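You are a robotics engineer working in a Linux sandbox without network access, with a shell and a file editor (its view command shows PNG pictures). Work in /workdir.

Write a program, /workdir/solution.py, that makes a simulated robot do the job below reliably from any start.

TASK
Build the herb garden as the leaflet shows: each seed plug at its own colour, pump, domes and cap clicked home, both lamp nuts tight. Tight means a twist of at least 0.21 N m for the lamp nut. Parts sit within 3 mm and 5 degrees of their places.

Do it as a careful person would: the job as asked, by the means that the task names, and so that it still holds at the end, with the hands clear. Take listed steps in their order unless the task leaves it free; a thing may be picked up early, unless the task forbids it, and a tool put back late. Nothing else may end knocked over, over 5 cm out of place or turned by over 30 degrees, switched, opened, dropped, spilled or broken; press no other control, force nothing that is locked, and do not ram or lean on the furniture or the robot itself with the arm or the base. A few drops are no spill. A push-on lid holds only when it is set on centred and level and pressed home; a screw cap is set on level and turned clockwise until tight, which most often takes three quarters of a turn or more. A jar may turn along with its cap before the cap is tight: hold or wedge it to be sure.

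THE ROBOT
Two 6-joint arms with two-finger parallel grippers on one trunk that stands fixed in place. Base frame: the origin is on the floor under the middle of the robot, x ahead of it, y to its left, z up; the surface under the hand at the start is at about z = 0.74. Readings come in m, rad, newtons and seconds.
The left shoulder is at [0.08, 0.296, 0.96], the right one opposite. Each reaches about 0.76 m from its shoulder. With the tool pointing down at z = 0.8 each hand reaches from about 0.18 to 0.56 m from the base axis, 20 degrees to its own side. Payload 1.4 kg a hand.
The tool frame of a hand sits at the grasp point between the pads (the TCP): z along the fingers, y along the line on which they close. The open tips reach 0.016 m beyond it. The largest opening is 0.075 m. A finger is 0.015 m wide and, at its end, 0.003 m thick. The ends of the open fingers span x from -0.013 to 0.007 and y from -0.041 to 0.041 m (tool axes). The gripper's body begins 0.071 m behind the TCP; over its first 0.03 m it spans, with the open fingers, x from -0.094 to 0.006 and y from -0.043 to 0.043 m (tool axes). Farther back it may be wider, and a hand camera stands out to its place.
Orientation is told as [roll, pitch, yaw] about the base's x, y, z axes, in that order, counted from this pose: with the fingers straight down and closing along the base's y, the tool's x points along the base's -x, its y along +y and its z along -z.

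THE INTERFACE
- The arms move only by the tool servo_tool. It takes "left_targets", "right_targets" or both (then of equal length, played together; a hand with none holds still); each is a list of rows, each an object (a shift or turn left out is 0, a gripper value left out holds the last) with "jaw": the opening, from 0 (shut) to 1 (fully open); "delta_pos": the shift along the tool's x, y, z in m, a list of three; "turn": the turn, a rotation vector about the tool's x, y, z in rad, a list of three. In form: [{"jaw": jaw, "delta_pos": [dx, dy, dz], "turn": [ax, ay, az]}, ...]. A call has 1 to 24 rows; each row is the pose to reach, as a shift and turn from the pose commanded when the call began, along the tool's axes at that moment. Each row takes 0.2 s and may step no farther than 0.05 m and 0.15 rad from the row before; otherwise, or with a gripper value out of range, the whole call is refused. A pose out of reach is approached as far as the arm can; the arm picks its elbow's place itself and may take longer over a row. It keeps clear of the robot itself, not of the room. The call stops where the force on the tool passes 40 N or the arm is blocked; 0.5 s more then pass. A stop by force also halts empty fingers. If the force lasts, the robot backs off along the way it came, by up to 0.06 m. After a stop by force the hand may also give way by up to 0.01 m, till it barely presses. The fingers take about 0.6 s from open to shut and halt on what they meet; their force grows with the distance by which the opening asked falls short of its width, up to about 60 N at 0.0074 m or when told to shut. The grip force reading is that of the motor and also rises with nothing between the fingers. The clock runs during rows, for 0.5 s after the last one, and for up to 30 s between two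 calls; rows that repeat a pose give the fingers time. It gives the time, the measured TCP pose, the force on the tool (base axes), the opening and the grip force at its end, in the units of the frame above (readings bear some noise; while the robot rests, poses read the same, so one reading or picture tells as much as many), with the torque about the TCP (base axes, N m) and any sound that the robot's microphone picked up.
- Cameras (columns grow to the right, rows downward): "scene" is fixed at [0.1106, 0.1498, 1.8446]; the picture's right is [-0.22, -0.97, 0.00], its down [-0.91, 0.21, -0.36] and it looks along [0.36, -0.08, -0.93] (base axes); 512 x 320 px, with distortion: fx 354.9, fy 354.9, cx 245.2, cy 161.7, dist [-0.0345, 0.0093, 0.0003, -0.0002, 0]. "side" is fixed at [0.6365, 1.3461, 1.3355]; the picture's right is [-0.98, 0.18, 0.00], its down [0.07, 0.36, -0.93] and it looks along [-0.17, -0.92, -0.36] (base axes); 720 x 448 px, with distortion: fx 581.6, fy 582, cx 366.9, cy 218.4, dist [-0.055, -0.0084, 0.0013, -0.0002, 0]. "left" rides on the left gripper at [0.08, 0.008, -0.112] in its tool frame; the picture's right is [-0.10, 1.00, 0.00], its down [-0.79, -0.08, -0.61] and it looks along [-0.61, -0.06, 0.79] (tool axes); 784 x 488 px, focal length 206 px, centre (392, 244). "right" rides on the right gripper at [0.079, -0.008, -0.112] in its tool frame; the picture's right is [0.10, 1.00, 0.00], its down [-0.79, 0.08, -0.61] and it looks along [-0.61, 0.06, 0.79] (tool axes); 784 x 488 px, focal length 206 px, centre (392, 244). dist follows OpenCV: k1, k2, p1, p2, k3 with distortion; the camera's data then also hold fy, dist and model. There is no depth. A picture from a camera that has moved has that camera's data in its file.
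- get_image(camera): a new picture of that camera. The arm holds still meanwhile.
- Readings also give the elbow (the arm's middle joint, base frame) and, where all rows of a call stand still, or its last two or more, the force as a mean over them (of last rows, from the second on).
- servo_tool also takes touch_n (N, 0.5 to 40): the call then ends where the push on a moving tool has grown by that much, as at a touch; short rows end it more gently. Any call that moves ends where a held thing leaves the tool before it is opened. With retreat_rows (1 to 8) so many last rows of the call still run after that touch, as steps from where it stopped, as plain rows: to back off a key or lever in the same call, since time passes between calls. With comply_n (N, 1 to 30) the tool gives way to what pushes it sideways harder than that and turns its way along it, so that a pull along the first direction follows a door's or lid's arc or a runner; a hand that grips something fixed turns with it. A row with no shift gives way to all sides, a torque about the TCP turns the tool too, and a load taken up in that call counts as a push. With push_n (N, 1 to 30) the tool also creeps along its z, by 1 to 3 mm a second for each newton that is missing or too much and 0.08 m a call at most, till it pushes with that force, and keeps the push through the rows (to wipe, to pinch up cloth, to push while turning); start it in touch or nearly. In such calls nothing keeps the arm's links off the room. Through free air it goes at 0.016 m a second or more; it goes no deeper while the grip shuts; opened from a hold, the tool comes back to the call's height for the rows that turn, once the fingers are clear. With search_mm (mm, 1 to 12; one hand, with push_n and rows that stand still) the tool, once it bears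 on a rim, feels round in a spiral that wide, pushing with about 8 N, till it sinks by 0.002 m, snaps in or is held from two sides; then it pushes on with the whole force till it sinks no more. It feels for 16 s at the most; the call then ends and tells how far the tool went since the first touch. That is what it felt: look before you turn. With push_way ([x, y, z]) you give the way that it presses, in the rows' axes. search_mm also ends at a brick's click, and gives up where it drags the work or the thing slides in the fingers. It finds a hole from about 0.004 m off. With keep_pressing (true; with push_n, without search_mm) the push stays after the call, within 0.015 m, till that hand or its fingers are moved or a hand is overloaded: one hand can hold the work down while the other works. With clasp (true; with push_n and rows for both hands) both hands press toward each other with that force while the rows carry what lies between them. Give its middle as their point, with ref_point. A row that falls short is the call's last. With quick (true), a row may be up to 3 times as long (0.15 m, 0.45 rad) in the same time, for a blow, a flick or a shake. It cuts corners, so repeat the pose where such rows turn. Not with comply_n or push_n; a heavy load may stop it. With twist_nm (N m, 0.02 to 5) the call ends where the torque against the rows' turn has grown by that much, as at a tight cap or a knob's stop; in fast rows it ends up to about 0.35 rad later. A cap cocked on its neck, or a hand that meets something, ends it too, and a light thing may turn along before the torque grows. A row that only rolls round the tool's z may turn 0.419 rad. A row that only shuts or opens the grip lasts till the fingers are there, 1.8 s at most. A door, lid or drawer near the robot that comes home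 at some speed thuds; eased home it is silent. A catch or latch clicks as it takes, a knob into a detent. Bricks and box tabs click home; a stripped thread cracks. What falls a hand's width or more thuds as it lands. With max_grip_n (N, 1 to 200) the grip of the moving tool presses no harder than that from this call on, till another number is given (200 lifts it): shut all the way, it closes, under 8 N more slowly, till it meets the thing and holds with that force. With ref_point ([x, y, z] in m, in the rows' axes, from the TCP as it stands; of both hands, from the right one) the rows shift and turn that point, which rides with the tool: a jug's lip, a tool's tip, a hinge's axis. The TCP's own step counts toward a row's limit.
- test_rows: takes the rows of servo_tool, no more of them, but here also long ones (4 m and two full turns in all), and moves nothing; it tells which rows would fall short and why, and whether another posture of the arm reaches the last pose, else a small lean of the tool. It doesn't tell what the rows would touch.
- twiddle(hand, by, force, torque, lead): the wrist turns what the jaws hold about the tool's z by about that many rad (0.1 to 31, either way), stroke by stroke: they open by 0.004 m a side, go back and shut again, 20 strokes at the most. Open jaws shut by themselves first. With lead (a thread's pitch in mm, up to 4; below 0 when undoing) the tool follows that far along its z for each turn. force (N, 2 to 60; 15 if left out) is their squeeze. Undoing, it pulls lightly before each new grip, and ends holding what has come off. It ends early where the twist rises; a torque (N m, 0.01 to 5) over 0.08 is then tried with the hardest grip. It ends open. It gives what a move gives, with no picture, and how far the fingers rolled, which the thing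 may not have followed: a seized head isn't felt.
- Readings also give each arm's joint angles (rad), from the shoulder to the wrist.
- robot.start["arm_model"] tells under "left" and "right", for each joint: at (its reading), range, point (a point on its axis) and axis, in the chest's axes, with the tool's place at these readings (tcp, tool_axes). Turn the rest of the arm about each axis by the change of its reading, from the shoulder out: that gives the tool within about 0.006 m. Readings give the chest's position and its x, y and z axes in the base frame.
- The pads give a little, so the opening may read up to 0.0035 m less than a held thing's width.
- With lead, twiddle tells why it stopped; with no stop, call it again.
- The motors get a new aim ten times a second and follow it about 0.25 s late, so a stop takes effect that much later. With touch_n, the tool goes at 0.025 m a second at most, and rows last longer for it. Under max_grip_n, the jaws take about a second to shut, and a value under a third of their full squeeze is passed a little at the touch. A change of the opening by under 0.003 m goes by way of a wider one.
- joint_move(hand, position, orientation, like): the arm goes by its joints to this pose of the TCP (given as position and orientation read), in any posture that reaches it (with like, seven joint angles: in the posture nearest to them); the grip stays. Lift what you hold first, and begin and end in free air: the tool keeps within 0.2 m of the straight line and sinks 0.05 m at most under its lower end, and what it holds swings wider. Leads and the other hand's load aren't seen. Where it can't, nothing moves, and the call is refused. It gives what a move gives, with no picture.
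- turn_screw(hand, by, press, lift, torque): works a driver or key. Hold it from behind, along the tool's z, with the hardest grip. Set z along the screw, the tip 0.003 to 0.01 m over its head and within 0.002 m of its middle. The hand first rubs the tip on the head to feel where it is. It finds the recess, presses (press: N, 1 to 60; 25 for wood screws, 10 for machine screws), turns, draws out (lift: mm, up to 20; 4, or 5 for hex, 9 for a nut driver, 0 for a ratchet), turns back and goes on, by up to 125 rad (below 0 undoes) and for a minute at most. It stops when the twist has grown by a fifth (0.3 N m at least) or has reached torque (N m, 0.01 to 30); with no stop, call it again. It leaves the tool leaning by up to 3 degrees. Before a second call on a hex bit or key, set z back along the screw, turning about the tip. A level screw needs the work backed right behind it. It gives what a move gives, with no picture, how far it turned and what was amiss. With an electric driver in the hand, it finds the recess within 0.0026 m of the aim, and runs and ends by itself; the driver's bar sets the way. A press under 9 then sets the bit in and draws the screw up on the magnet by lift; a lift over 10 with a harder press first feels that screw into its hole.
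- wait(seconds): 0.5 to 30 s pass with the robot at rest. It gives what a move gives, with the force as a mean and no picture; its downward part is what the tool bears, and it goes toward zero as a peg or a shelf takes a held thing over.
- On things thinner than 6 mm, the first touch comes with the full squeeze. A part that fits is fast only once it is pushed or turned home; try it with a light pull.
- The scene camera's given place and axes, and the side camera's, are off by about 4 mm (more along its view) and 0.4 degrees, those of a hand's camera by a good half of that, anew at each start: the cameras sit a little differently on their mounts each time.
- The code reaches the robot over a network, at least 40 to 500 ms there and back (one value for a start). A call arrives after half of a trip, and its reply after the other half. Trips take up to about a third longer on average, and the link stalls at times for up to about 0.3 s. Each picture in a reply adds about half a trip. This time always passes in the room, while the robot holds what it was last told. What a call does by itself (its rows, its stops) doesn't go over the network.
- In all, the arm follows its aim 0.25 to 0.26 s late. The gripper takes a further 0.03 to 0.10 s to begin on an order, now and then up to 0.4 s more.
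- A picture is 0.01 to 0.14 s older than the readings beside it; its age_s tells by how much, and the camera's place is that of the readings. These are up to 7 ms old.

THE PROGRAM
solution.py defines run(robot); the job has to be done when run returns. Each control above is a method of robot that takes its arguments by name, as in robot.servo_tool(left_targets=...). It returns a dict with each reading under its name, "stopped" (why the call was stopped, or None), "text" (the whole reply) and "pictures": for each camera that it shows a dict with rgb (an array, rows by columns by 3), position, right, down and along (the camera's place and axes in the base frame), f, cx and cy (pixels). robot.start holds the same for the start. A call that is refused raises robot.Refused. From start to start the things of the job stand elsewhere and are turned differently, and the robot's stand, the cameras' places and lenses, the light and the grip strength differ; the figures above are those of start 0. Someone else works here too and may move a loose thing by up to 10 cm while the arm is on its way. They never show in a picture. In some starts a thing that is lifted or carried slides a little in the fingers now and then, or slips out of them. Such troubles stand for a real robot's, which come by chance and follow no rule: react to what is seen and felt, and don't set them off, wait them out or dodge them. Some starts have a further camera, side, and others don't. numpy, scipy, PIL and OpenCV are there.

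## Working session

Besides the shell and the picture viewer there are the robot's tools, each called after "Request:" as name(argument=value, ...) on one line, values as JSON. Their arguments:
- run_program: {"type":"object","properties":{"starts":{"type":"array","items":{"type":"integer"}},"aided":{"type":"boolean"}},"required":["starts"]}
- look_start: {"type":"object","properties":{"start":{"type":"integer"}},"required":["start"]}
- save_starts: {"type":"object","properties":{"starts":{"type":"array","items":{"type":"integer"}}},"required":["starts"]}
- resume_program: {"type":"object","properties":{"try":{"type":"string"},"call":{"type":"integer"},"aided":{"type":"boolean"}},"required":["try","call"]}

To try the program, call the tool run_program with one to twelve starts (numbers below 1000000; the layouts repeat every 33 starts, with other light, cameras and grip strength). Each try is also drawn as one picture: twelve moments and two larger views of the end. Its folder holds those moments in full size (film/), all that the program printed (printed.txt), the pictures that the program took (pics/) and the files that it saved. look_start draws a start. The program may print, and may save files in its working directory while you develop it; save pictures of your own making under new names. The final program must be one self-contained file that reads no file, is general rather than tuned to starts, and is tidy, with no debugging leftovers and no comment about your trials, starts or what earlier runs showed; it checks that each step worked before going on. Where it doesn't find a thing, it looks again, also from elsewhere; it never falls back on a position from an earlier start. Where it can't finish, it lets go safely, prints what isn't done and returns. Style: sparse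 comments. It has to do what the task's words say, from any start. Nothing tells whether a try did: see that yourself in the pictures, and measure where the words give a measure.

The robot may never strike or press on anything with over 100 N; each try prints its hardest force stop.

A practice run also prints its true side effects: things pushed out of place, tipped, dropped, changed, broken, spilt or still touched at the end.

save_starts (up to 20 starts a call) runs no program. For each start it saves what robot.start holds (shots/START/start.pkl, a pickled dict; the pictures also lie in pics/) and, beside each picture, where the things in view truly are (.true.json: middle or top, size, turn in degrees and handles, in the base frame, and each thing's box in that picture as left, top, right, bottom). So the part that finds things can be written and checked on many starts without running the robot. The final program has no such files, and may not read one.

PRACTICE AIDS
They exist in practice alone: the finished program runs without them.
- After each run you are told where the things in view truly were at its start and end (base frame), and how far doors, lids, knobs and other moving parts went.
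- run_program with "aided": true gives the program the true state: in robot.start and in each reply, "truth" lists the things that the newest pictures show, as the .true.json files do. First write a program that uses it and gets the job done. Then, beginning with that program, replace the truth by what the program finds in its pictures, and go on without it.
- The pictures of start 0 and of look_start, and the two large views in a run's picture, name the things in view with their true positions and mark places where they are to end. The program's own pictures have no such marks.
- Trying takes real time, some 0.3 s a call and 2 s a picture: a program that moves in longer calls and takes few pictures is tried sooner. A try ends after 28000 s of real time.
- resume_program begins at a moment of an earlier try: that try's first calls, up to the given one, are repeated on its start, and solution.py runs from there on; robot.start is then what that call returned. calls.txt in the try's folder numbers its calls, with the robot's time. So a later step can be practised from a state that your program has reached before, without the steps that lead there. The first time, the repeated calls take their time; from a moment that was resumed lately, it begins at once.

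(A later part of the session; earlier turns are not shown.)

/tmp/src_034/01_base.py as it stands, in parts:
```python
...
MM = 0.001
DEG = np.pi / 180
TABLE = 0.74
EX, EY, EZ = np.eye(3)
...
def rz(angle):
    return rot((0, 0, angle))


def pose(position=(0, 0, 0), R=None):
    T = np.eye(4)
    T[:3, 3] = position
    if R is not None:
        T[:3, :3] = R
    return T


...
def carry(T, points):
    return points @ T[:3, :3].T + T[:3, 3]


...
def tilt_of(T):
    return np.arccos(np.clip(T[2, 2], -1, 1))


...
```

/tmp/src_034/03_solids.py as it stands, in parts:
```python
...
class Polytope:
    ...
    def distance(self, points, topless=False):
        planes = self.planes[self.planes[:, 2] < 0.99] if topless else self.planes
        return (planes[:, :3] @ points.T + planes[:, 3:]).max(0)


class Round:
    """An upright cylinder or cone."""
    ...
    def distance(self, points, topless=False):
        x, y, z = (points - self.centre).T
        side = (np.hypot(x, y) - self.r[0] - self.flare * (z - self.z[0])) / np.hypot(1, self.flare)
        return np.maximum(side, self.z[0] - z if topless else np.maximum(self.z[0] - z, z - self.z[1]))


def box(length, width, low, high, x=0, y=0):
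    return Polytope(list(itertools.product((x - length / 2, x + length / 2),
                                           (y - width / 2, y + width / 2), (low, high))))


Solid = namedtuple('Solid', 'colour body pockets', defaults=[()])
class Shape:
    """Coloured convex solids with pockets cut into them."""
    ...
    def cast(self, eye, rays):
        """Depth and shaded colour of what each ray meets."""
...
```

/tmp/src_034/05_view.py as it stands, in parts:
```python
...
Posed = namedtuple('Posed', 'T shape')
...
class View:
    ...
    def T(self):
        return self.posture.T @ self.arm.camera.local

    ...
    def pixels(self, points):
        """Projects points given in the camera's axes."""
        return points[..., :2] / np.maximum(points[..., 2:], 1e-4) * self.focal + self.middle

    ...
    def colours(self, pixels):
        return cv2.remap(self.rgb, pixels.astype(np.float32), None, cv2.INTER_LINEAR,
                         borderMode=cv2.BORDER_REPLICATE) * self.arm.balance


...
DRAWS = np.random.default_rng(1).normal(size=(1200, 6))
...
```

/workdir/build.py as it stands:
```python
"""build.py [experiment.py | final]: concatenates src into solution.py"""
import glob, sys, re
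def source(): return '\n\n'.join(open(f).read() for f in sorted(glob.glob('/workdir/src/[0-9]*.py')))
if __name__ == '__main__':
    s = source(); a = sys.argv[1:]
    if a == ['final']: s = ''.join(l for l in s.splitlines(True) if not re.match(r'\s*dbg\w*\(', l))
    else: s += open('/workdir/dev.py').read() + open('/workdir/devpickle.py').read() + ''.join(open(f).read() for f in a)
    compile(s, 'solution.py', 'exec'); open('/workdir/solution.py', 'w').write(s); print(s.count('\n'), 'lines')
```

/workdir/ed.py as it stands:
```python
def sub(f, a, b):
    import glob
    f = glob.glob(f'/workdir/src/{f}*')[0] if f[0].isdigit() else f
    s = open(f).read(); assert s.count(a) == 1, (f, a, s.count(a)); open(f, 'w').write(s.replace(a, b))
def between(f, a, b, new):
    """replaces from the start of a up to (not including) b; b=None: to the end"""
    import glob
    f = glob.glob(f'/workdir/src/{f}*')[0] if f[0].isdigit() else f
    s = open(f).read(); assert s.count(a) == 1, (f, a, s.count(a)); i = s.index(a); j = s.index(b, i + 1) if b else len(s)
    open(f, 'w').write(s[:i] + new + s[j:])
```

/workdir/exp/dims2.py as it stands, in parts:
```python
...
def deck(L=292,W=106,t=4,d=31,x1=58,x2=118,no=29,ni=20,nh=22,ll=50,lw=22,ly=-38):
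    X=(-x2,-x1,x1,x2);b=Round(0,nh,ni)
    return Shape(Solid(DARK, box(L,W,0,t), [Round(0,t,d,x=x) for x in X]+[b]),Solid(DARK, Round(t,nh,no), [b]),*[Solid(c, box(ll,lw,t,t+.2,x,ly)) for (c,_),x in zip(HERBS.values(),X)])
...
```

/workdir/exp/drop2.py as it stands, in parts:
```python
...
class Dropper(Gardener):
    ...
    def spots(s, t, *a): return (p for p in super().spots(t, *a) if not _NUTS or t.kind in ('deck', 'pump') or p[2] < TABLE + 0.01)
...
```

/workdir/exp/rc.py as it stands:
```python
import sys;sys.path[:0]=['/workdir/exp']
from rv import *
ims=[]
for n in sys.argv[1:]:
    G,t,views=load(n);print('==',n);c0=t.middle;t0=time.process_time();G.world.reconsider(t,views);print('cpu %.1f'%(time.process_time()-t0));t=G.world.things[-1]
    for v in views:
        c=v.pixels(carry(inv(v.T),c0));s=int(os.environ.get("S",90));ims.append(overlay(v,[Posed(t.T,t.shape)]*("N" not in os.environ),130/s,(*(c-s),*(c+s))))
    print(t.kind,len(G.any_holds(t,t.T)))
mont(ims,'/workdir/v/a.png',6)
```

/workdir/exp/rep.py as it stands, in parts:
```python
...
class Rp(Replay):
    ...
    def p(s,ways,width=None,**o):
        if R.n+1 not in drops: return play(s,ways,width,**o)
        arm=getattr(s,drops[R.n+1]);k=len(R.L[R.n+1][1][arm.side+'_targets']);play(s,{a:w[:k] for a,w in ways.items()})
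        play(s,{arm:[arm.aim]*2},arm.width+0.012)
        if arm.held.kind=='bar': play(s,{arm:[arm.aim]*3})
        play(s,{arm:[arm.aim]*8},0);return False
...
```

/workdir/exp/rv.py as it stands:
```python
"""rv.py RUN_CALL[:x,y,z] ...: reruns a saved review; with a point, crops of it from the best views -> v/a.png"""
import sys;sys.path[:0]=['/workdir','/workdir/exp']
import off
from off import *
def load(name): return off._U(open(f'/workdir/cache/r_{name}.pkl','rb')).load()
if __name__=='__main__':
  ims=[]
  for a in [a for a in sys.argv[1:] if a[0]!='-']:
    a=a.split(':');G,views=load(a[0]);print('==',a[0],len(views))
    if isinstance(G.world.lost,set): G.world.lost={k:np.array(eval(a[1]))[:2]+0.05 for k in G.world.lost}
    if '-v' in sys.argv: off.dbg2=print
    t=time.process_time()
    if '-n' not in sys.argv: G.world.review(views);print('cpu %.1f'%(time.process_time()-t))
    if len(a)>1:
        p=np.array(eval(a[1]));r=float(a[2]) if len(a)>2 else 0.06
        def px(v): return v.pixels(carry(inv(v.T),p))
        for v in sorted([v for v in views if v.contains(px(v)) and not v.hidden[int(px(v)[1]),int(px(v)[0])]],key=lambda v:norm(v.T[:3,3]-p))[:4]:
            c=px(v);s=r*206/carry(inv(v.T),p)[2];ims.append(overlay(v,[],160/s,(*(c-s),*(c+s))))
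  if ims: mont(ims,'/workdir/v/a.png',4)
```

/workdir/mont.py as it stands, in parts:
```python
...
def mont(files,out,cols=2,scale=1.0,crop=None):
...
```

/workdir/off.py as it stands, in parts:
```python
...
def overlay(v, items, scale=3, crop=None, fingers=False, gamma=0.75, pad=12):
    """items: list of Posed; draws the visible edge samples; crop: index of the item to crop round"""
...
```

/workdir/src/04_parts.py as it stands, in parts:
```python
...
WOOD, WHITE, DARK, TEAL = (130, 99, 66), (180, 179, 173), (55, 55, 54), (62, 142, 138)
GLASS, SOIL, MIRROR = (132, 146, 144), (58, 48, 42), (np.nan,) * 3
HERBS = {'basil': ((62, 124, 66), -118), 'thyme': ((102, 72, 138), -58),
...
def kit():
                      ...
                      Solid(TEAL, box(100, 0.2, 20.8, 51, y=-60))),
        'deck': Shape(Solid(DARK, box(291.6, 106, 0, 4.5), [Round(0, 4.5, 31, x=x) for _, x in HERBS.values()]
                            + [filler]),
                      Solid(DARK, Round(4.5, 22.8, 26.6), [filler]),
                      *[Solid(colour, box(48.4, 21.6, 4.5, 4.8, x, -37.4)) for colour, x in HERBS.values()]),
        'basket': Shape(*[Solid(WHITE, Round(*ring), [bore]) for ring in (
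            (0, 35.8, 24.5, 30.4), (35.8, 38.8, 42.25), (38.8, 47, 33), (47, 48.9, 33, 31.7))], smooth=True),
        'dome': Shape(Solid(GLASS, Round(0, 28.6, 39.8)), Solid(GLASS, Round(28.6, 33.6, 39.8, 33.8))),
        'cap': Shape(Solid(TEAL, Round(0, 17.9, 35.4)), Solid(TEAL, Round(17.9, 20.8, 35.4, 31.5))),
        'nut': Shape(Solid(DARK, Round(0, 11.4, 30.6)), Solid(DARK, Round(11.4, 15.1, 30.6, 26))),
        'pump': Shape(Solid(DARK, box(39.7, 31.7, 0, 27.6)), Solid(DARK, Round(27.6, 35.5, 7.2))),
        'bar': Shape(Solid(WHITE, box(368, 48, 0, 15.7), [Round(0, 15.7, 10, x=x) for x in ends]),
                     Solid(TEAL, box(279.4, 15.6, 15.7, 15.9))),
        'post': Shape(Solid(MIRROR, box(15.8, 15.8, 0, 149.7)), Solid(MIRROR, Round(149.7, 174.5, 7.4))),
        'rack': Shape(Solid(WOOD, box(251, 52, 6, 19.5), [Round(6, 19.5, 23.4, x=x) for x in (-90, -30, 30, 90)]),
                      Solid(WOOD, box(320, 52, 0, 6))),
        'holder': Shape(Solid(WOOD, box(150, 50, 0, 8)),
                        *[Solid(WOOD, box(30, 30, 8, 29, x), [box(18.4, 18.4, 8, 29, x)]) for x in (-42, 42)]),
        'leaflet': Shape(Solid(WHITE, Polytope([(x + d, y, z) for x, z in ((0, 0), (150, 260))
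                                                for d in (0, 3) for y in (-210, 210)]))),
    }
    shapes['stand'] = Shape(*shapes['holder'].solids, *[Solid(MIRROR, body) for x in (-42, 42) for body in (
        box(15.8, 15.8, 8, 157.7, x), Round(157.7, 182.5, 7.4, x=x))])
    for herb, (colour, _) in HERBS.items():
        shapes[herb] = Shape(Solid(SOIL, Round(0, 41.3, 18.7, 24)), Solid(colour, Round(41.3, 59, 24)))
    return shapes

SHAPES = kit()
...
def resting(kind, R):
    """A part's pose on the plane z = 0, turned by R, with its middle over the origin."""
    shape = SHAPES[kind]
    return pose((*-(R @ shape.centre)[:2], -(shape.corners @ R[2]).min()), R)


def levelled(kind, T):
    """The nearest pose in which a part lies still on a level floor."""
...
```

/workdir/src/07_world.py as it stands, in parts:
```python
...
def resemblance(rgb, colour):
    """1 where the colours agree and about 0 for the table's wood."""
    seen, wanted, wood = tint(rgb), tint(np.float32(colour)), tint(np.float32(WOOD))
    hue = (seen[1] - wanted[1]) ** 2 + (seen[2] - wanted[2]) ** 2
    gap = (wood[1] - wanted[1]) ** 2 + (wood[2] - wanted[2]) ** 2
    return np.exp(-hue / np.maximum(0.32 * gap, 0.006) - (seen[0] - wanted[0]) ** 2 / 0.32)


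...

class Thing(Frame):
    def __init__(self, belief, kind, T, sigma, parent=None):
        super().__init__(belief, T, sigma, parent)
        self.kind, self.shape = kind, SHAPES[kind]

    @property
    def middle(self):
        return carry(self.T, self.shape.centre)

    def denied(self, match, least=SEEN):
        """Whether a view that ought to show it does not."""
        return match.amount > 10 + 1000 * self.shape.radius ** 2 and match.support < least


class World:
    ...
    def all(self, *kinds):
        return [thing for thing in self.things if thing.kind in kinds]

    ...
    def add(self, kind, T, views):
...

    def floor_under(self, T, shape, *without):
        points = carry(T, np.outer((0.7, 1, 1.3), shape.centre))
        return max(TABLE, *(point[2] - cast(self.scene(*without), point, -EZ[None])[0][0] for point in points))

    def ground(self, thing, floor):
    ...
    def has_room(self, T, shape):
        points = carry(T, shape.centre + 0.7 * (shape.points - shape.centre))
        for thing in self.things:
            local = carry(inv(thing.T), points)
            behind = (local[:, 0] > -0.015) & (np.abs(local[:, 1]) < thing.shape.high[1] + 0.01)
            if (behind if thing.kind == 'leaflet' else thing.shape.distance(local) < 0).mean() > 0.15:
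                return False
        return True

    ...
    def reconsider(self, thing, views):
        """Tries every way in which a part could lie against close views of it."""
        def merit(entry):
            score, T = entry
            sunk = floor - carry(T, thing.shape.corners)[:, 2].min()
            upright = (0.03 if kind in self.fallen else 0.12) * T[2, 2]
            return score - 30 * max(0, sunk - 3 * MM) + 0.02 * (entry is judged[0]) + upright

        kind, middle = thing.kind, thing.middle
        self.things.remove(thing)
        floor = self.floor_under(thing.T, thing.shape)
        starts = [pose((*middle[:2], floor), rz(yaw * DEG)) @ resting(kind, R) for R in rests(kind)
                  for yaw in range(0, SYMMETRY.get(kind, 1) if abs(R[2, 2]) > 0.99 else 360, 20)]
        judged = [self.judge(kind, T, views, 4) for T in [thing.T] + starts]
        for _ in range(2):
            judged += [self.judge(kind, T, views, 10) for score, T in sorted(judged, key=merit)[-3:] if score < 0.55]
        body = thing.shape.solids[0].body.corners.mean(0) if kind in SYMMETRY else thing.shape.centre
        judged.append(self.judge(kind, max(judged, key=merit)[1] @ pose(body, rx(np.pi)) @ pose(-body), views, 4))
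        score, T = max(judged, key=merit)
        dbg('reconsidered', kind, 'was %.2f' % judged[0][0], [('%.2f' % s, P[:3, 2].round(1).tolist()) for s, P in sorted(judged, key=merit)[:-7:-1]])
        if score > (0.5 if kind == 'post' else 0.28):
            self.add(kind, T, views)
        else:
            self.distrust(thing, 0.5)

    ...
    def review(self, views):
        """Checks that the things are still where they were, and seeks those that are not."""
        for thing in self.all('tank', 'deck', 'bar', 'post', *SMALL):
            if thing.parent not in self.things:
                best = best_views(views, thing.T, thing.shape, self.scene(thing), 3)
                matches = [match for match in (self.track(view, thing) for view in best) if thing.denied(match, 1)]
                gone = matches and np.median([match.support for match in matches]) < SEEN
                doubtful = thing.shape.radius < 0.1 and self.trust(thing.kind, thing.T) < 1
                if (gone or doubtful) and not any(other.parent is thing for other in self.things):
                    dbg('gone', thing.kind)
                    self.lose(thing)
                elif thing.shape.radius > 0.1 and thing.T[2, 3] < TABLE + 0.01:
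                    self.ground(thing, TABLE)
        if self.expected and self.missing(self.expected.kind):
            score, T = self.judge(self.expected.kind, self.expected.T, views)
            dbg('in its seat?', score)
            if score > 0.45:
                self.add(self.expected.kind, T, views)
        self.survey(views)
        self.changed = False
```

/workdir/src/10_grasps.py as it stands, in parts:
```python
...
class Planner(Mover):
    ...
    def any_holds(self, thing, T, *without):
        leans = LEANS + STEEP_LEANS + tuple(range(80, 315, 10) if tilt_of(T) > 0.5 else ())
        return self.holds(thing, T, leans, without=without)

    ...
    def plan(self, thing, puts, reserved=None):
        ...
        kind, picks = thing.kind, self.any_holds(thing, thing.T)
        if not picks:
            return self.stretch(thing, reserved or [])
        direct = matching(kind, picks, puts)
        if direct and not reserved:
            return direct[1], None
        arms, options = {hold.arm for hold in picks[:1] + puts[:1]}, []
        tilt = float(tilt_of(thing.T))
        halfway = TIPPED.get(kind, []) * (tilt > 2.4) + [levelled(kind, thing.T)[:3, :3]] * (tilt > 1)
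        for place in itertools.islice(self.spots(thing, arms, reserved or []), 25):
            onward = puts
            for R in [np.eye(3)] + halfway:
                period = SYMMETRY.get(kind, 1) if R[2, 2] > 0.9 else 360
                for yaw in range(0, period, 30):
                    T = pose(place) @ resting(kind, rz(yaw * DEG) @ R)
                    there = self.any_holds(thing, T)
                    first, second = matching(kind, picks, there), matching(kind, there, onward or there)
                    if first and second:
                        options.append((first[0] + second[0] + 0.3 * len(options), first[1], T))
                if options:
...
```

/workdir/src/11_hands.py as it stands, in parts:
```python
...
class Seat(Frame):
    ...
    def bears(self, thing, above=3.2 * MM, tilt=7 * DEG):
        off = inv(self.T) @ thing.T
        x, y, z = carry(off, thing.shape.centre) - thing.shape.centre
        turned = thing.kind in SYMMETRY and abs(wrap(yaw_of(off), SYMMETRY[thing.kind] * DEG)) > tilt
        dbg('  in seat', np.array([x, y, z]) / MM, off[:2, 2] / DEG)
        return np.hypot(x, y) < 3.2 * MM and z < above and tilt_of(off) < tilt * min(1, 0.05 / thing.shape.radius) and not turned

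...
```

```bash
cd /workdir && cat > t_.py <<'E'
import sys;sys.path[:0]=['/workdir/exp']
from rv import *
G,t,views=load('046_start269_859')
G.world.reconsider(t,views)
for t in G.world.all('dome'):
    if not t.parent:
        picks=G.any_holds(t,t.T)
        print(t.middle,tilt_of(t.T)/DEG,sorted({(h.arm.side[0],h.lean) for h in picks}))
        if tilt_of(t.T)>1:
          for place in itertools.islice(G.spots(t,G.arms,[]),3):
            print(place,sorted({(h.arm.side[0],h.lean) for h in G.any_holds(t,pose(place))}))
            print('  ',sorted({(h.arm.side[0],h.lean) for y in range(0,360,30) for h in G.any_holds(t,pose(place)@resting('dome',rz(y*DEG)@levelled('dome',t.T)[:3,:3]))}))
          print(levelled('dome',t.T))
E
timeout 200 python t_.py | cut -c1-400
```

```text
reconsidered dome was 0.39 [('0.62', [-0.4, -0.9, 0.0]), ('0.60', [-0.5, -0.9, 0.1]), ('0.60', [-0.4, -0.9, 0.0]), ('0.51', [0.4, 0.9, 0.1]), ('0.48', [0.5, 0.9, -0.1]), ('0.46', [0.4, 0.9, -0.0])]
[ 0.3861 -0.0865  0.8333] 56.8153564596358 [('l', 100), ('l', 110), ('l', 120), ('r', 100), ('r', 110), ('r', 120)]
[0.2878 0.0283 0.776 ] 88.21063071744169 [('l', 57), ('l', 63), ('l', 70), ('l', 80), ('l', 90), ('l', 100), ('l', 110), ('l', 120), ('l', 260), ('l', 270), ('l', 280), ('l', 290), ('r', -45), ('r', -38), ('r', 260), ('r', 270), ('r', 280), ('r', 290), ('r', 300), ('r', 310)]
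[0.2866 0.0276 0.7557] [('l', 0), ('l', 10), ('l', 20), ('l', 30), ('l', 40), ('l', 50), ('l', 57), ('l', 63), ('r', 0), ('r', 10), ('r', 20), ('r', 30), ('r', 40), ('r', 50), ('r', 57)]
   [('l', -45), ('l', -38), ('l', 63), ('l', 70), ('l', 80), ('l', 90), ('l', 100), ('l', 110), ('l', 120), ('l', 130), ('l', 140), ('l', 150), ('l', 240), ('l', 250), ('l', 260), ('l', 270), ('l', 280), ('l', 290), ('l', 300), ('l', 310), ('r', -45), ('r', -38), ('r', 70), ('r', 80), ('r', 90), ('r', 100), ('r', 110), ('r', 120), ('r', 130), ('r', 140), ('r', 150), ('r', 250), ('r', 260), ('r', 2
[ 0.2841 -0.0224  0.7557] [('l', 0), ('l', 10), ('l', 20), ('l', 30), ('l', 40), ('l', 50), ('l', 57), ('r', 0), ('r', 10), ('r', 20), ('r', 30), ('r', 40), ('r', 50), ('r', 57)]
   [('l', -45), ('l', -38), ('l', 63), ('l', 70), ('l', 80), ('l', 90), ('l', 100), ('l', 110), ('l', 120), ('l', 130), ('l', 140), ('l', 250), ('l', 260), ('l', 270), ('l', 280), ('l', 290), ('l', 300), ('l', 310), ('r', -45), ('r', -38), ('r', 57), ('r', 63), ('r', 70), ('r', 80), ('r', 90), ('r', 100), ('r', 110), ('r', 120), ('r', 130), ('r', 140), ('r', 150), ('r', 240), ('r', 250), ('r', 260
[0.2891 0.0775 0.7557] [('l', -38), ('l', 0), ('l', 10), ('l', 20), ('l', 30), ('l', 40), ('l', 50), ('l', 57), ('l', 63), ('r', 0), ('r', 10), ('r', 20), ('r', 30), ('r', 40), ('r', 50), ('r', 57)]
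   [('l', -45), ('l', -38), ('l', 57), ('l', 63), ('l', 70), ('l', 80), ('l', 90), ('l', 100), ('l', 110), ('l', 120), ('l', 130), ('l', 140), ('l', 150), ('l', 230), ('l', 240), ('l', 250), ('l', 260), ('l', 270), ('l', 280), ('l', 290), ('l', 300), ('l', 310), ('r', -45), ('r', -38), ('r', 80), ('r', 90), ('r', 100), ('r', 110), ('r', 120), ('r', 130), ('r', 140), ('r', 150), ('r', 260), ('r', 2
[[ 0.0625  0.8967 -0.4382  0.2951]
 [-0.0305 -0.4371 -0.8989  0.0434]
 [-0.9976  0.0695  0.      0.776 ]
 [ 0.      0.      0.      1.    ]]
```

```bash
cd /workdir && timeout 200 python exp/rep.py 045_start358 $(grep reconsid runs/045_start358/dbg.txt | sed -E 's/^\[([0-9]+) .*/\1/'); cat > t_.py <<'E'
import sys;sys.path[:0]=['/workdir/exp']
from rv import *
off.dbg=lambda *a:None
ims=[]
def ends(views,T,shape,colour):
    disc=0.6*shape.high[0]*np.tanh(DRAWS[:60,:3])*(1,1,0)
    out=[]
    for v in views:
        a,b=(resemblance(v.colours(v.pixels(carry(inv(v.T)@T,disc+z*EZ))[None])[0],colour).mean() for z in (shape.high[2],0))
        out.append(a-b)
    return np.array(out)
for n in '045_start358_419 046_start265_586 046_start265_656 046_start266_789 046_start266_841 046_start269_670 046_start269_725 046_start269_816 046_start269_822 046_start269_859 046_start270_742'.split():
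    n=glob.glob(f'/workdir/cache/r_{n[:-3] if "358" in n else n}*')[0].split('r_')[1][:-4]
    G,t,views=load(n);G.world.fallen={'dome'};c0=t.middle;G.world.reconsider(t,views);t=G.world.things[-1]
    print(n,t.T[:3,2].round(1),ends(views,t.T,t.shape,GLASS).round(2),ends(views,t.T,t.shape,(128,156,160)).round(2))
    for v in views[:2]:
        c=v.pixels(carry(inv(v.T),c0));s=40;im=overlay(v,[],95/s,(*(c-s),*(c+s)),gamma=1);p=(c+s-v.pixels(carry(inv(v.T)@t.T,EZ*0.0336)))*95/s;cv2.circle(im,tuple(p.astype(int).tolist()),3,(0,0,255),-1);ims.append(im)
mont(ims,'/workdir/v/a.png',8)
E
timeout 200 python t_.py; sed -n 1,200p src/05_view.py
```

```text
saved 045_start358 418
045_start358_418 [-0.  0.  1.] [0.14 0.08 0.08] [0.21 0.15 0.14]
046_start265_586 [ 0.  -0.1  1. ] [0.09 0.06 0.13] [0.11 0.11 0.15]
046_start265_656 [0. 0. 1.] [-0.01  0.17  0.  ] [0.07 0.25 0.06]
046_start266_789 [-0.  0.  1.] [0.06 0.06 0.11] [0.09 0.08 0.16]
046_start266_841 [ 0. -0.  1.] [-0.08 -0.12 -0.12] [-0.15 -0.18 -0.19]
046_start269_670 [ 0.1 -1.  -0. ] [ 0.01 -0.02 -0.03] [ 0.05  0.03 -0.06]
046_start269_725 [-0.4 -0.9 -0. ] [-0.01 -0.07 -0.05] [ 0.05 -0.05 -0.05]
046_start269_816 [1.  0.1 0.1] [-0.05  0.05 -0.03] [-0.01  0.05  0.05]
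046_start269_822 [-0.4 -0.9  0. ] [0.21 0.08 0.18] [0.26 0.12 0.01]
046_start269_859 [-0.4 -0.9  0. ] [-0.08  0.04  0.18] [-0.07  0.07  0.  ]
046_start270_742 [-0. -0.  1.] [0.09 0.06 0.08] [0.17 0.13 0.16]
# ---------------------------------------------------------------- pictures

Posed = namedtuple('Posed', 'T shape')
Match = namedtuple('Match', 'T support amount surprise information pull', defaults=[0] * 5)
SEEN, SURPRISING = 0.45, 25
VIVID = np.float32(2 * np.eye(3) - 1 / 3)


def cast(scene, eye, rays):
    """Depth, colour and index of what each ray meets; the colour of the room is unknown."""
    depth, colour, owner = np.full(len(rays), 8.0), np.full((len(rays), 3), np.nan), np.full(len(rays), -1)
    centres = np.reshape([carry(T, shape.centre) for T, shape in scene], (-1, 3)) - eye
    gap = (centres ** 2).sum(1) - [shape.radius ** 2 for _, shape in scene]
    towards = centres @ rays.T > np.where(gap > 0, np.sqrt(np.abs(gap)), -9)[:, None]
    for k in np.flatnonzero(towards.any(1)):
        (T, shape), near = scene[k], np.flatnonzero(towards[k])
        origin, local = (eye - T[:3, 3]) @ T[:3, :3], rays[near] @ T[:3, :3] + 1e-12
        low, high = (shape.low - origin) / local, (shape.high - origin) / local
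        boxed = np.minimum(low, high).max(1) < np.minimum(np.maximum(low, high).min(1), depth[near])
        if boxed.any():
            t, c = shape.cast(origin, local[boxed])
            closer = t < depth[near[boxed]]
            hit = near[boxed][closer]
            depth[hit], colour[hit], owner[hit] = t[closer], c[closer], k
    return depth, colour, owner


class View:
    """A hand camera's picture, tied to the posture in which it was taken."""

    def __init__(self, arm, other, picture):
        self.arm, self.posture = arm, arm.posture
        self.hands = [(each.posture, hand(each.width)) for each in (arm, other)]
        self.rgb = np.ascontiguousarray(picture['rgb'], np.uint8)
        self.focal = picture['f']
        self.middle = np.array([picture['cx'], picture['cy']]) - 0.5
        self.lens = np.array([[self.focal, 0, self.middle[0]], [0, self.focal, self.middle[1]], [0, 0, 1]])

    @property
    def T(self):
        return self.posture.T @ self.arm.camera.local

    def jacobian(self):
        return self.arm.camera.jacobian(self.posture)

    def robot(self):
        return [Posed(posture.T, shape) for posture, shape in self.hands]

    def hidden(self):
        mask, (T, shape) = np.zeros(self.rgb.shape[:2], np.uint8), self.robot()[0]
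        for solid in shape.solids:
            corners = carry(inv(self.T) @ T, solid.body.corners)
            if corners[:, 2].max() > 0.05:
                corners[:, 2] = np.maximum(corners[:, 2], 0.01)
                cv2.fillConvexPoly(mask, cv2.convexHull(self.pixels(corners).astype(np.int32)), 1)
        return cv2.dilate(mask, np.ones((11, 11), np.uint8)) > 0

    def pixels(self, points):
        """Projects points given in the camera's axes."""
        return points[..., :2] / np.maximum(points[..., 2:], 1e-4) * self.focal + self.middle

    def rays(self, pixels):
        flat = (pixels - self.middle) / self.focal
        return unit(np.concatenate([flat, np.ones_like(flat[..., :1])], axis=-1))

    def contains(self, pixels):
        return (np.abs(pixels - self.middle) < self.middle - 4).all(-1)

    def shows(self, T, shape):
        return self.contains(self.pixels(carry(inv(self.T) @ T, np.vstack([shape.centre, shape.corners])))).any()

    def colours(self, pixels):
        return cv2.remap(self.rgb, pixels.astype(np.float32), None, cv2.INTER_LINEAR,
                         borderMode=cv2.BORDER_REPLICATE) * self.arm.balance


class Outline:
    """The edges that a view should show of one shape, with the step in colour across each."""

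    def __init__(self, view, T, shape, others):
        self.view, camera = view, view.T
        self.to_camera = inv(camera)
        self.samples = shape.edges(carry(inv(T), camera[:3, 3]))
        points, pixels, normals, length = self.project(T)
        run = np.cumsum(length * view.contains(pixels))
        kept = np.diff(run // max(2.5, run[-1] / 700), prepend=0) > 0
        probes = pixels[kept] + normals[kept] * np.reshape([-1.6, -0.1, 0.1, 1.6], (4, 1, 1))
        depth, colour, owner = cast([Posed(T, shape)] + others, camera[:3, 3],
                                    view.rays(probes.reshape(-1, 2)) @ camera[:3, :3].T)
        depth, colour, owner = depth.reshape(4, -1), colour.reshape(4, -1, 3) @ VIVID, owner.reshape(4, -1)
        behind = depth / norm(points[kept], axis=1) - 1
        step = colour[2] - colour[1]
        crowded = np.maximum(norm(colour[0] - colour[1], axis=1), norm(colour[3] - colour[2], axis=1))
        contour = behind[1:3].max(0) > 0.01
        seen = ((behind[1:3].max(0) > -0.003) & ((owner == 0) | (behind > -0.02)).all(0) & (owner[1:3] == 0).any(0)
                & ~(crowded > 15 + 0.6 * norm(step, axis=1)) & (contour | (not shape.smooth)))
        self.index = np.flatnonzero(kept)[seen]
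        self.samples, self.step = self.samples[self.index], step[seen]
        self.contrast = norm(self.step, axis=1)
        shading = 0.1 * (norm(colour[1], axis=1) * contour)[seen]
        self.weight = np.clip(np.nan_to_num(self.contrast + shading, nan=60) / 80, 0.1, 1)

    def project(self, T):
        C = self.to_camera @ T
        points = carry(C, self.samples[:, :3])
        pixels = self.view.pixels(points)
        along = self.view.pixels(points + self.samples[:, 3:] @ C[:3, :3].T) - pixels
        return points, pixels, unit(along)[:, ::-1] * (1, -1), norm(along, axis=1)

    def sensitivity(self, T):
        """Pixels by which each sample moves across its edge for a small change of the pose."""
        points, _, normals, _ = self.project(T)
        slope = np.c_[normals, -(normals * points[:, :2]).sum(1) / points[:, 2]] * self.view.focal / points[:, 2:]
        slope = slope @ (self.to_camera @ T)[:3, :3]
        return np.c_[slope, cross(self.samples[:, :3], slope)]

    def peaks(self, T, reach):
        """Strength (0 to 1) and exact place of the picture's edges along each sample's normal."""
        _, pixels, normals, _ = self.project(T)
        offsets = np.arange(-reach - 2, reach + 3)
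        track = pixels[:, None] + offsets[:, None] * normals[:, None]
        strip = sum(self.view.colours(track + side * normals[:, None, ::-1] * (1, -1)) for side in (-1, 0, 1))
        slope = (strip[:, 2:] - strip[:, :-2]) @ VIVID / 6
        size, signed = norm(slope, axis=2), (slope @ unit(np.nan_to_num(self.step))[:, :, None])[..., 0]
        response = np.where((self.contrast > 50)[:, None], np.maximum(1.5 * signed - 0.5 * size, 0), size)
        before, here, after = response[:, :-2], response[:, 1:-1], response[:, 2:]
        floor = 3.2 + 0.04 * np.nan_to_num(self.contrast, nan=20)[:, None]
        strength = ((here > before) & (here >= after)) * here ** 3 / (here ** 3 + floor ** 3)
        return strength, offsets[2:-2] + np.clip((after - before) / (np.abs(4 * here - 2 * before - 2 * after) + 1e-6), -1, 1)


DRAWS = np.random.default_rng(1).normal(size=(1200, 6))


def search(J, strength, weight, lengthwise):
    """The whitened change of pose that lays most samples onto edges; few of them fix it lengthwise."""
    spread, reach = np.median(norm(J, axis=1)), strength.shape[1] // 2
    offsets, draws = np.arange(2 * reach + 1), DRAWS[:1200 if spread > 3 else 300]
    cloud = 1.3 * draws
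    for scale in (0.25, 0.1, 0.04, 0.02):
        blur = max(0.8, scale * spread)
        table = np.minimum(strength @ np.exp(-((offsets - offsets[:, None]) / blur) ** 2 / 2), 1)
        cells = np.clip(cloud @ J.T + reach + 0.5, 0, 2 * reach).astype(int) + np.arange(len(J)) * len(offsets)
        score = table.take(cells) @ weight / weight.sum() - 0.006 * (cloud ** 2).sum(1)
        best = cloud[np.argsort(-score)[:10]]
        cloud = np.tile(best, (30, 1)) + scale * DRAWS[-300:]
        cloud = np.vstack([cloud, best[0] + np.outer(np.linspace(-3, 3, 61), lengthwise)])
    return best[0]


def fit(views, T, shape, covariance, others):
    """Lays a shape onto the edges in the views, starting from an uncertain pose."""
    values, axes = np.linalg.eigh(covariance)
    L, z, drawn = axes * np.sqrt(np.maximum(values, 0)), np.zeros(6), None
    for stage in range(3):
        now = T @ small(L @ z)
        if drawn is None or np.abs(J @ (z - drawn)).mean() > 1:
            outlines = [Outline(view, now, shape, [p for p in view.robot() if p.shape is not shape] + others)
                        for view in views]
            outlines, drawn = [o for o in outlines if len(o.samples)], z
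            if sum(o.weight.sum() for o in outlines) < 4:
                return Match(T)
        full = np.vstack([o.sensitivity(now) for o in outlines])
        J, weight = full @ L, np.concatenate([o.weight for o in outlines])
        reach = int(np.clip(3 * norm(J, axis=1).max() + 1, 3, 45)) if stage == 0 else 3
        strength, place = map(np.vstack, zip(*[o.peaks(now, reach) for o in outlines]))
        if stage == 0:
            lengthwise = unit(np.linalg.pinv(L, 1e-6)[:, shape.levers.argmin()])
            z = search(J, strength, weight, lengthwise) if reach > 4 else z
            continue
        start = z
        for sigma in (1.3, 1.0, 0.8) if stage == 1 else (0.8, 0.7, 0.7):
            miss = place - (J @ (z - start))[:, None]
            share = strength * np.exp(-(miss / sigma) ** 2 / 2)
            share *= (weight / (0.2 + share.sum(1)) / 0.5 ** 2)[:, None]
            firmness, force = share.sum(1), (share * place).sum(1)
            z = start + np.linalg.solve(J.T * firmness @ J + np.eye(6), J.T @ force - start)
    support = (strength * np.exp(-(miss / 1.2) ** 2 / 2)).max(1) @ weight / weight.sum()
    # Bright faces seem to swell or shrink; that is solved for and dropped.
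    full = np.c_[full, np.concatenate([np.tanh(np.nan_to_num(o.step).sum(1) / 100) for o in outlines])]
    H, b = full.T * firmness @ full, full.T @ force
    swell = H[:6, 6] / (H[6, 6] + 1 / 0.15 ** 2)
    information, pull = H[:6, :6] - np.outer(swell, H[6, :6]), b[:6] - swell * b[6]
    return Match(T @ small(L @ z), support, weight.sum(), z @ z, information, pull + information @ L @ start)


def observe(view, T, jacobian, shape, others, least=SEEN):
    """Measures one shape in one view and, if it is there, corrects the belief."""
    belief = view.posture.belief
    J = adjoint(inv(T)) @ (jacobian - view.jacobian())
    jitter = 0.1 + 150 * norm(T[:3, 3] - view.T[:3, 3]) / view.focal
    noise = np.diag((jitter * shape.millimetre) ** 2)
    match = fit([view], T, shape, 2 * belief.spread(J) + noise, others)
    if match.surprise > SURPRISING:
        return match._replace(support=0)
    if match.support > least:
        damping = inv(np.eye(6) + match.information @ noise)
        belief.update(J, damping @ match.information, damping @ match.pull)
    return match
```

View /workdir/v/a.png

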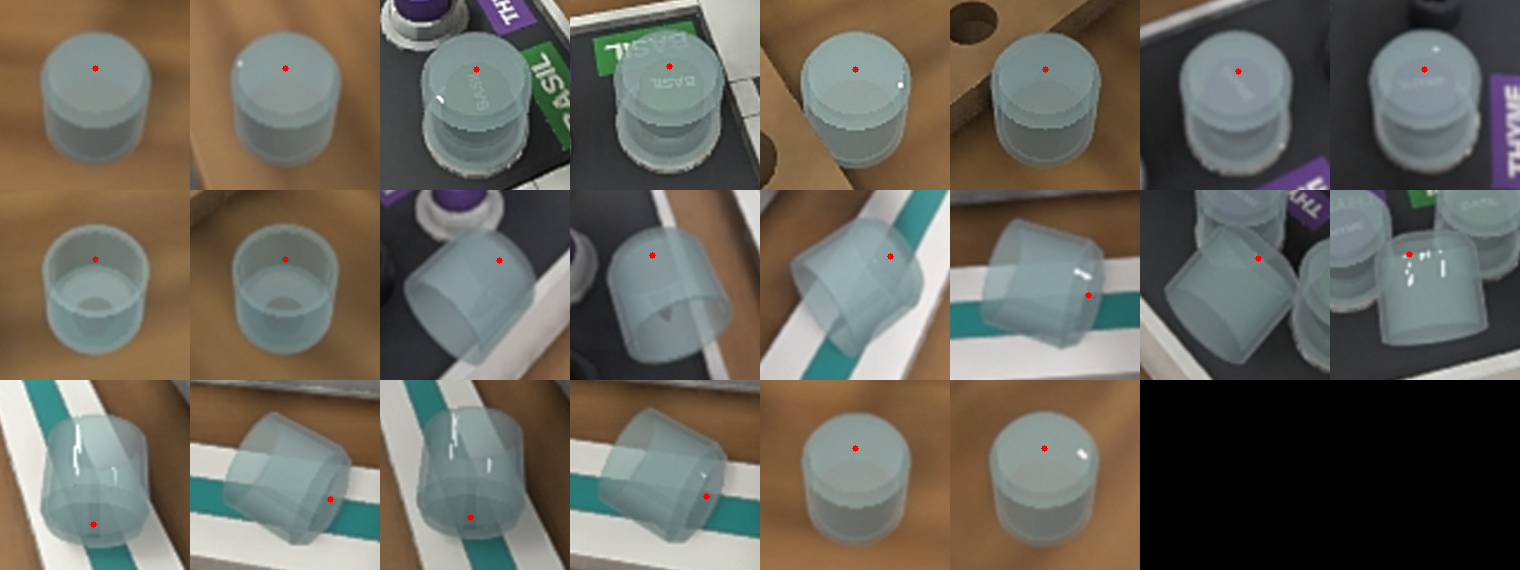

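```bash
cd /workdir && cat > t_.py <<'E'
from ed import *
sub('04',"""        'cap': Shape(Solid(TEAL, Round(0, 17.9, 35.4)), Solid(TEAL, Round(17.9, 20.8, 35.4, 31.5))),
""","""        'cap': Shape(Solid(TEAL, Round(0, 17.9, 35.4)), Solid(TEAL, Round(17.9, 20.8, 35.4, 31.5)),
                     Solid(SHADED_TEAL, Round(-0.05, 0, 28.5))),
""")
sub('04',"GLASS, SOIL, MIRROR = (132, 146, 144), (58, 48, 42), (np.nan,) * 3","GLASS, SOIL, SHADED_TEAL, MIRROR = (132, 146, 144), (58, 48, 42), (12, 45, 45), (np.nan,) * 3")
sub('04',"""        'leaflet': Shape(""","""        'under deck': Shape(Solid(DARK, box(291.6, 106, -62, 4.5))),
        'leaflet': Shape(""")
sub('07',"""    def floor_under(self, T, shape, *without):
        points = carry(T, np.outer((0.7, 1, 1.3), shape.centre))
        return max(TABLE, *(point[2] - cast(self.scene(*without), point, -EZ[None])[0][0] for point in points))
""","""    def covered(self, *without):
        return [Posed(deck.T, SHAPES['under deck']) for deck in self.all('deck') if deck not in without]

    def floor_under(self, T, shape, *without):
        points, scene = carry(T, np.outer((0.7, 1, 1.3), shape.centre)), self.scene(*without) + self.covered(*without)
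        return max(TABLE, *(point[2] - cast(scene, point, -EZ[None])[0][0] for point in points))
""")
sub('07',"""        for thing in self.things:
            local = carry(inv(thing.T), points)
            behind = (local[:, 0] > -0.015) & (np.abs(local[:, 1]) < thing.shape.high[1] + 0.01)
            if (behind if thing.kind == 'leaflet' else thing.shape.distance(local) < 0).mean() > 0.15:
""","""        for thing in self.things + self.covered():
            local = carry(inv(thing.T), points)
            behind = (local[:, 0] > -0.015) & (np.abs(local[:, 1]) < thing.shape.high[1] + 0.01)
            if (behind if thing.shape is SHAPES['leaflet'] else thing.shape.distance(local) < 0).mean() > 0.15:
""")
sub('07',"""class Thing(Frame):""","""def closedness(views, T):
    \"\"\"How much denser the glass of a dome looks at its top than at its mouth.\"\"\"
    disc = 0.012 * np.tanh(DRAWS[:60, :3]) * (1, 1, 0)
    ends = np.array([disc + EZ * SHAPES['dome'].high[2], disc])
    top, mouth = np.mean([resemblance(v.colours(v.pixels(carry(inv(v.T) @ T, ends))), GLASS) for v in views], (0, 2))
    return top - mouth


class Thing(Frame):""")
sub('07',"""            upright = (0.03 if kind in self.fallen else 0.12) * T[2, 2]
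            return score - 30 * max(0, sunk - 3 * MM) + 0.02 * (entry is judged[0]) + upright
""","""            score += (0.03 if kind in self.fallen - {'nut'} else 0.1) * T[2, 2]
            if kind == 'dome':
                score += abs(T[2, 2]) * closedness(views, T)
            return score - 30 * max(0, sunk - 3 * MM) + 0.02 * (entry is judged[0])
""")
sub('07',"""        floor = self.floor_under(thing.T, thing.shape)
""","""        floor = self.floor_under(thing.T, thing.shape)
        if self.expected and self.expected.kind == kind and self.expected.bears(thing, 0.012, 20 * DEG):
            floor = self.expected.T[2, 3]
""")
sub('07',"if score > 0.45:\n                self.add(self.expected","if score > 0.33:\n                self.add(self.expected")
sub('10',"[levelled(kind, thing.T)[:3, :3]] * (tilt > 1)","[levelled(kind, thing.T)[:3, :3]] * (tilt > 0.8)")
sub('10',"for R in [np.eye(3)] + halfway:","for R in [np.eye(3)] + halfway * bool(place[2] < TABLE + 0.01):")
E
python t_.py && python build.py && sed -i "s/^def load(name): return off._U(open(f'\/workdir\/cache\/r_{name}.pkl','rb')).load()/def load(name):\n    r=off._U(open(f'\/workdir\/cache\/r_{name}.pkl','rb')).load();w=r[0].world\n    if not hasattr(w,'fallen'): w.fallen=set(w.lost)-{'nut'}\n    for t in w.things: t.shape=SHAPES[t.kind]\n    return r/" exp/rv.py && S=55 timeout 300 python exp/rc.py 046_start270_391 046_start269_542 046_start270_832 046_start265_760 046_start266_841 046_start269_1239 045_start351_94 046_start272_411 046_start264_406 044_start267_193 044_start264_251 | grep -v "in seat" | cut -c1-160
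```

```text
2780 lines
== 046_start270_391
reconsidered basil was 0.41 [('0.41', [-0.0, -0.0, 1.0]), ('0.40', [0.1, 0.0, 1.0]), ('0.40', [0.1, 0.0, 1.0]), ('0.39', [-0.0, 0.1, 1.0]), ('0.39', [0.1, 0.0, 
cpu 1.4
basil 170
== 046_start269_542
reconsidered dill was 0.52 [('0.52', [-0.0, 0.0, 1.0]), ('0.53', [-0.0, 0.0, 1.0]), ('0.52', [-0.0, 0.0, 1.0]), ('0.52', [-0.0, 0.0, 1.0]), ('0.50', [-0.1, 0.0,
cpu 1.4
dill 192
== 046_start270_832
reconsidered cap was 0.18 [('0.66', [0.0, 0.0, -1.0]), ('0.18', [-0.0, 0.0, 1.0]), ('0.18', [-0.0, 0.0, 1.0]), ('0.18', [-0.0, 0.0, 1.0]), ('0.18', [-0.0, -0.0,
cpu 0.7
cap 92
== 046_start265_760
reconsidered cap was 0.45 [('0.45', [-0.0, -0.0, 1.0]), ('0.46', [-0.0, 0.0, 1.0]), ('0.46', [-0.0, 0.0, 1.0]), ('0.46', [-0.0, 0.0, 1.0]), ('0.45', [-0.0, 0.0,
cpu 1.2
cap 60
== 046_start266_841
reconsidered dome was 0.84 [('0.86', [-0.0, 0.0, -1.0]), ('0.84', [0.0, -0.0, 1.0]), ('0.84', [0.0, -0.0, 1.0]), ('0.84', [0.0, -0.0, 1.0]), ('0.46', [-0.9, 0.4
cpu 0.6
dome 112
== 046_start269_1239
reconsidered cap was 0.46 [('0.66', [0.6, 0.8, -0.0]), ('0.65', [0.6, 0.8, -0.0]), ('0.64', [0.6, 0.8, -0.0]), ('0.60', [0.6, 0.8, 0.0]), ('0.49', [-0.6, -0.8, 
cpu 1.2
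cap 0
== 045_start351_94
reconsidered nut was 0.62 [('0.62', [-0.0, -0.0, 1.0]), ('0.62', [-0.0, -0.0, 1.0]), ('0.72', [-0.0, 0.0, -1.0]), ('0.72', [0.0, 0.1, -1.0]), ('0.68', [0.8, -0.
cpu 0.3
nut 11
== 046_start272_411
reconsidered nut was 0.52 [('0.66', [-0.0, -0.0, 1.0]), ('0.57', [0.0, 0.1, -1.0]), ('0.55', [0.0, 0.1, -1.0]), ('0.52', [-0.4, -0.9, 0.3]), ('0.52', [-0.4, -0.
cpu 0.7
nut 2
== 046_start264_406
reconsidered nut was 0.71 [('0.71', [-0.0, 0.0, 1.0]), ('0.71', [-0.0, 0.0, 1.0]), ('0.70', [-0.0, 0.0, -1.0]), ('0.70', [0.0, 0.0, -1.0]), ('0.57', [-0.9, -0.3
cpu 0.6
nut 71
== 044_start267_193
reconsidered pump was 0.27 [('0.51', [0.0, 0.0, 1.0]), ('0.54', [-0.0, -0.0, -1.0]), ('0.54', [-0.0, -0.0, -1.0]), ('0.54', [-0.0, -0.0, -1.0]), ('0.53', [-0.0,
cpu 2.2
pump 10
== 044_start264_251
reconsidered pump was 0.41 [('0.43', [-0.0, -0.0, 1.0]), ('0.43', [-0.0, -0.0, 1.0]), ('0.43', [0.0, -0.0, 1.0]), ('0.41', [-0.0, -0.0, 1.0]), ('0.42', [-0.0, -
cpu 2.2
pump 0
```

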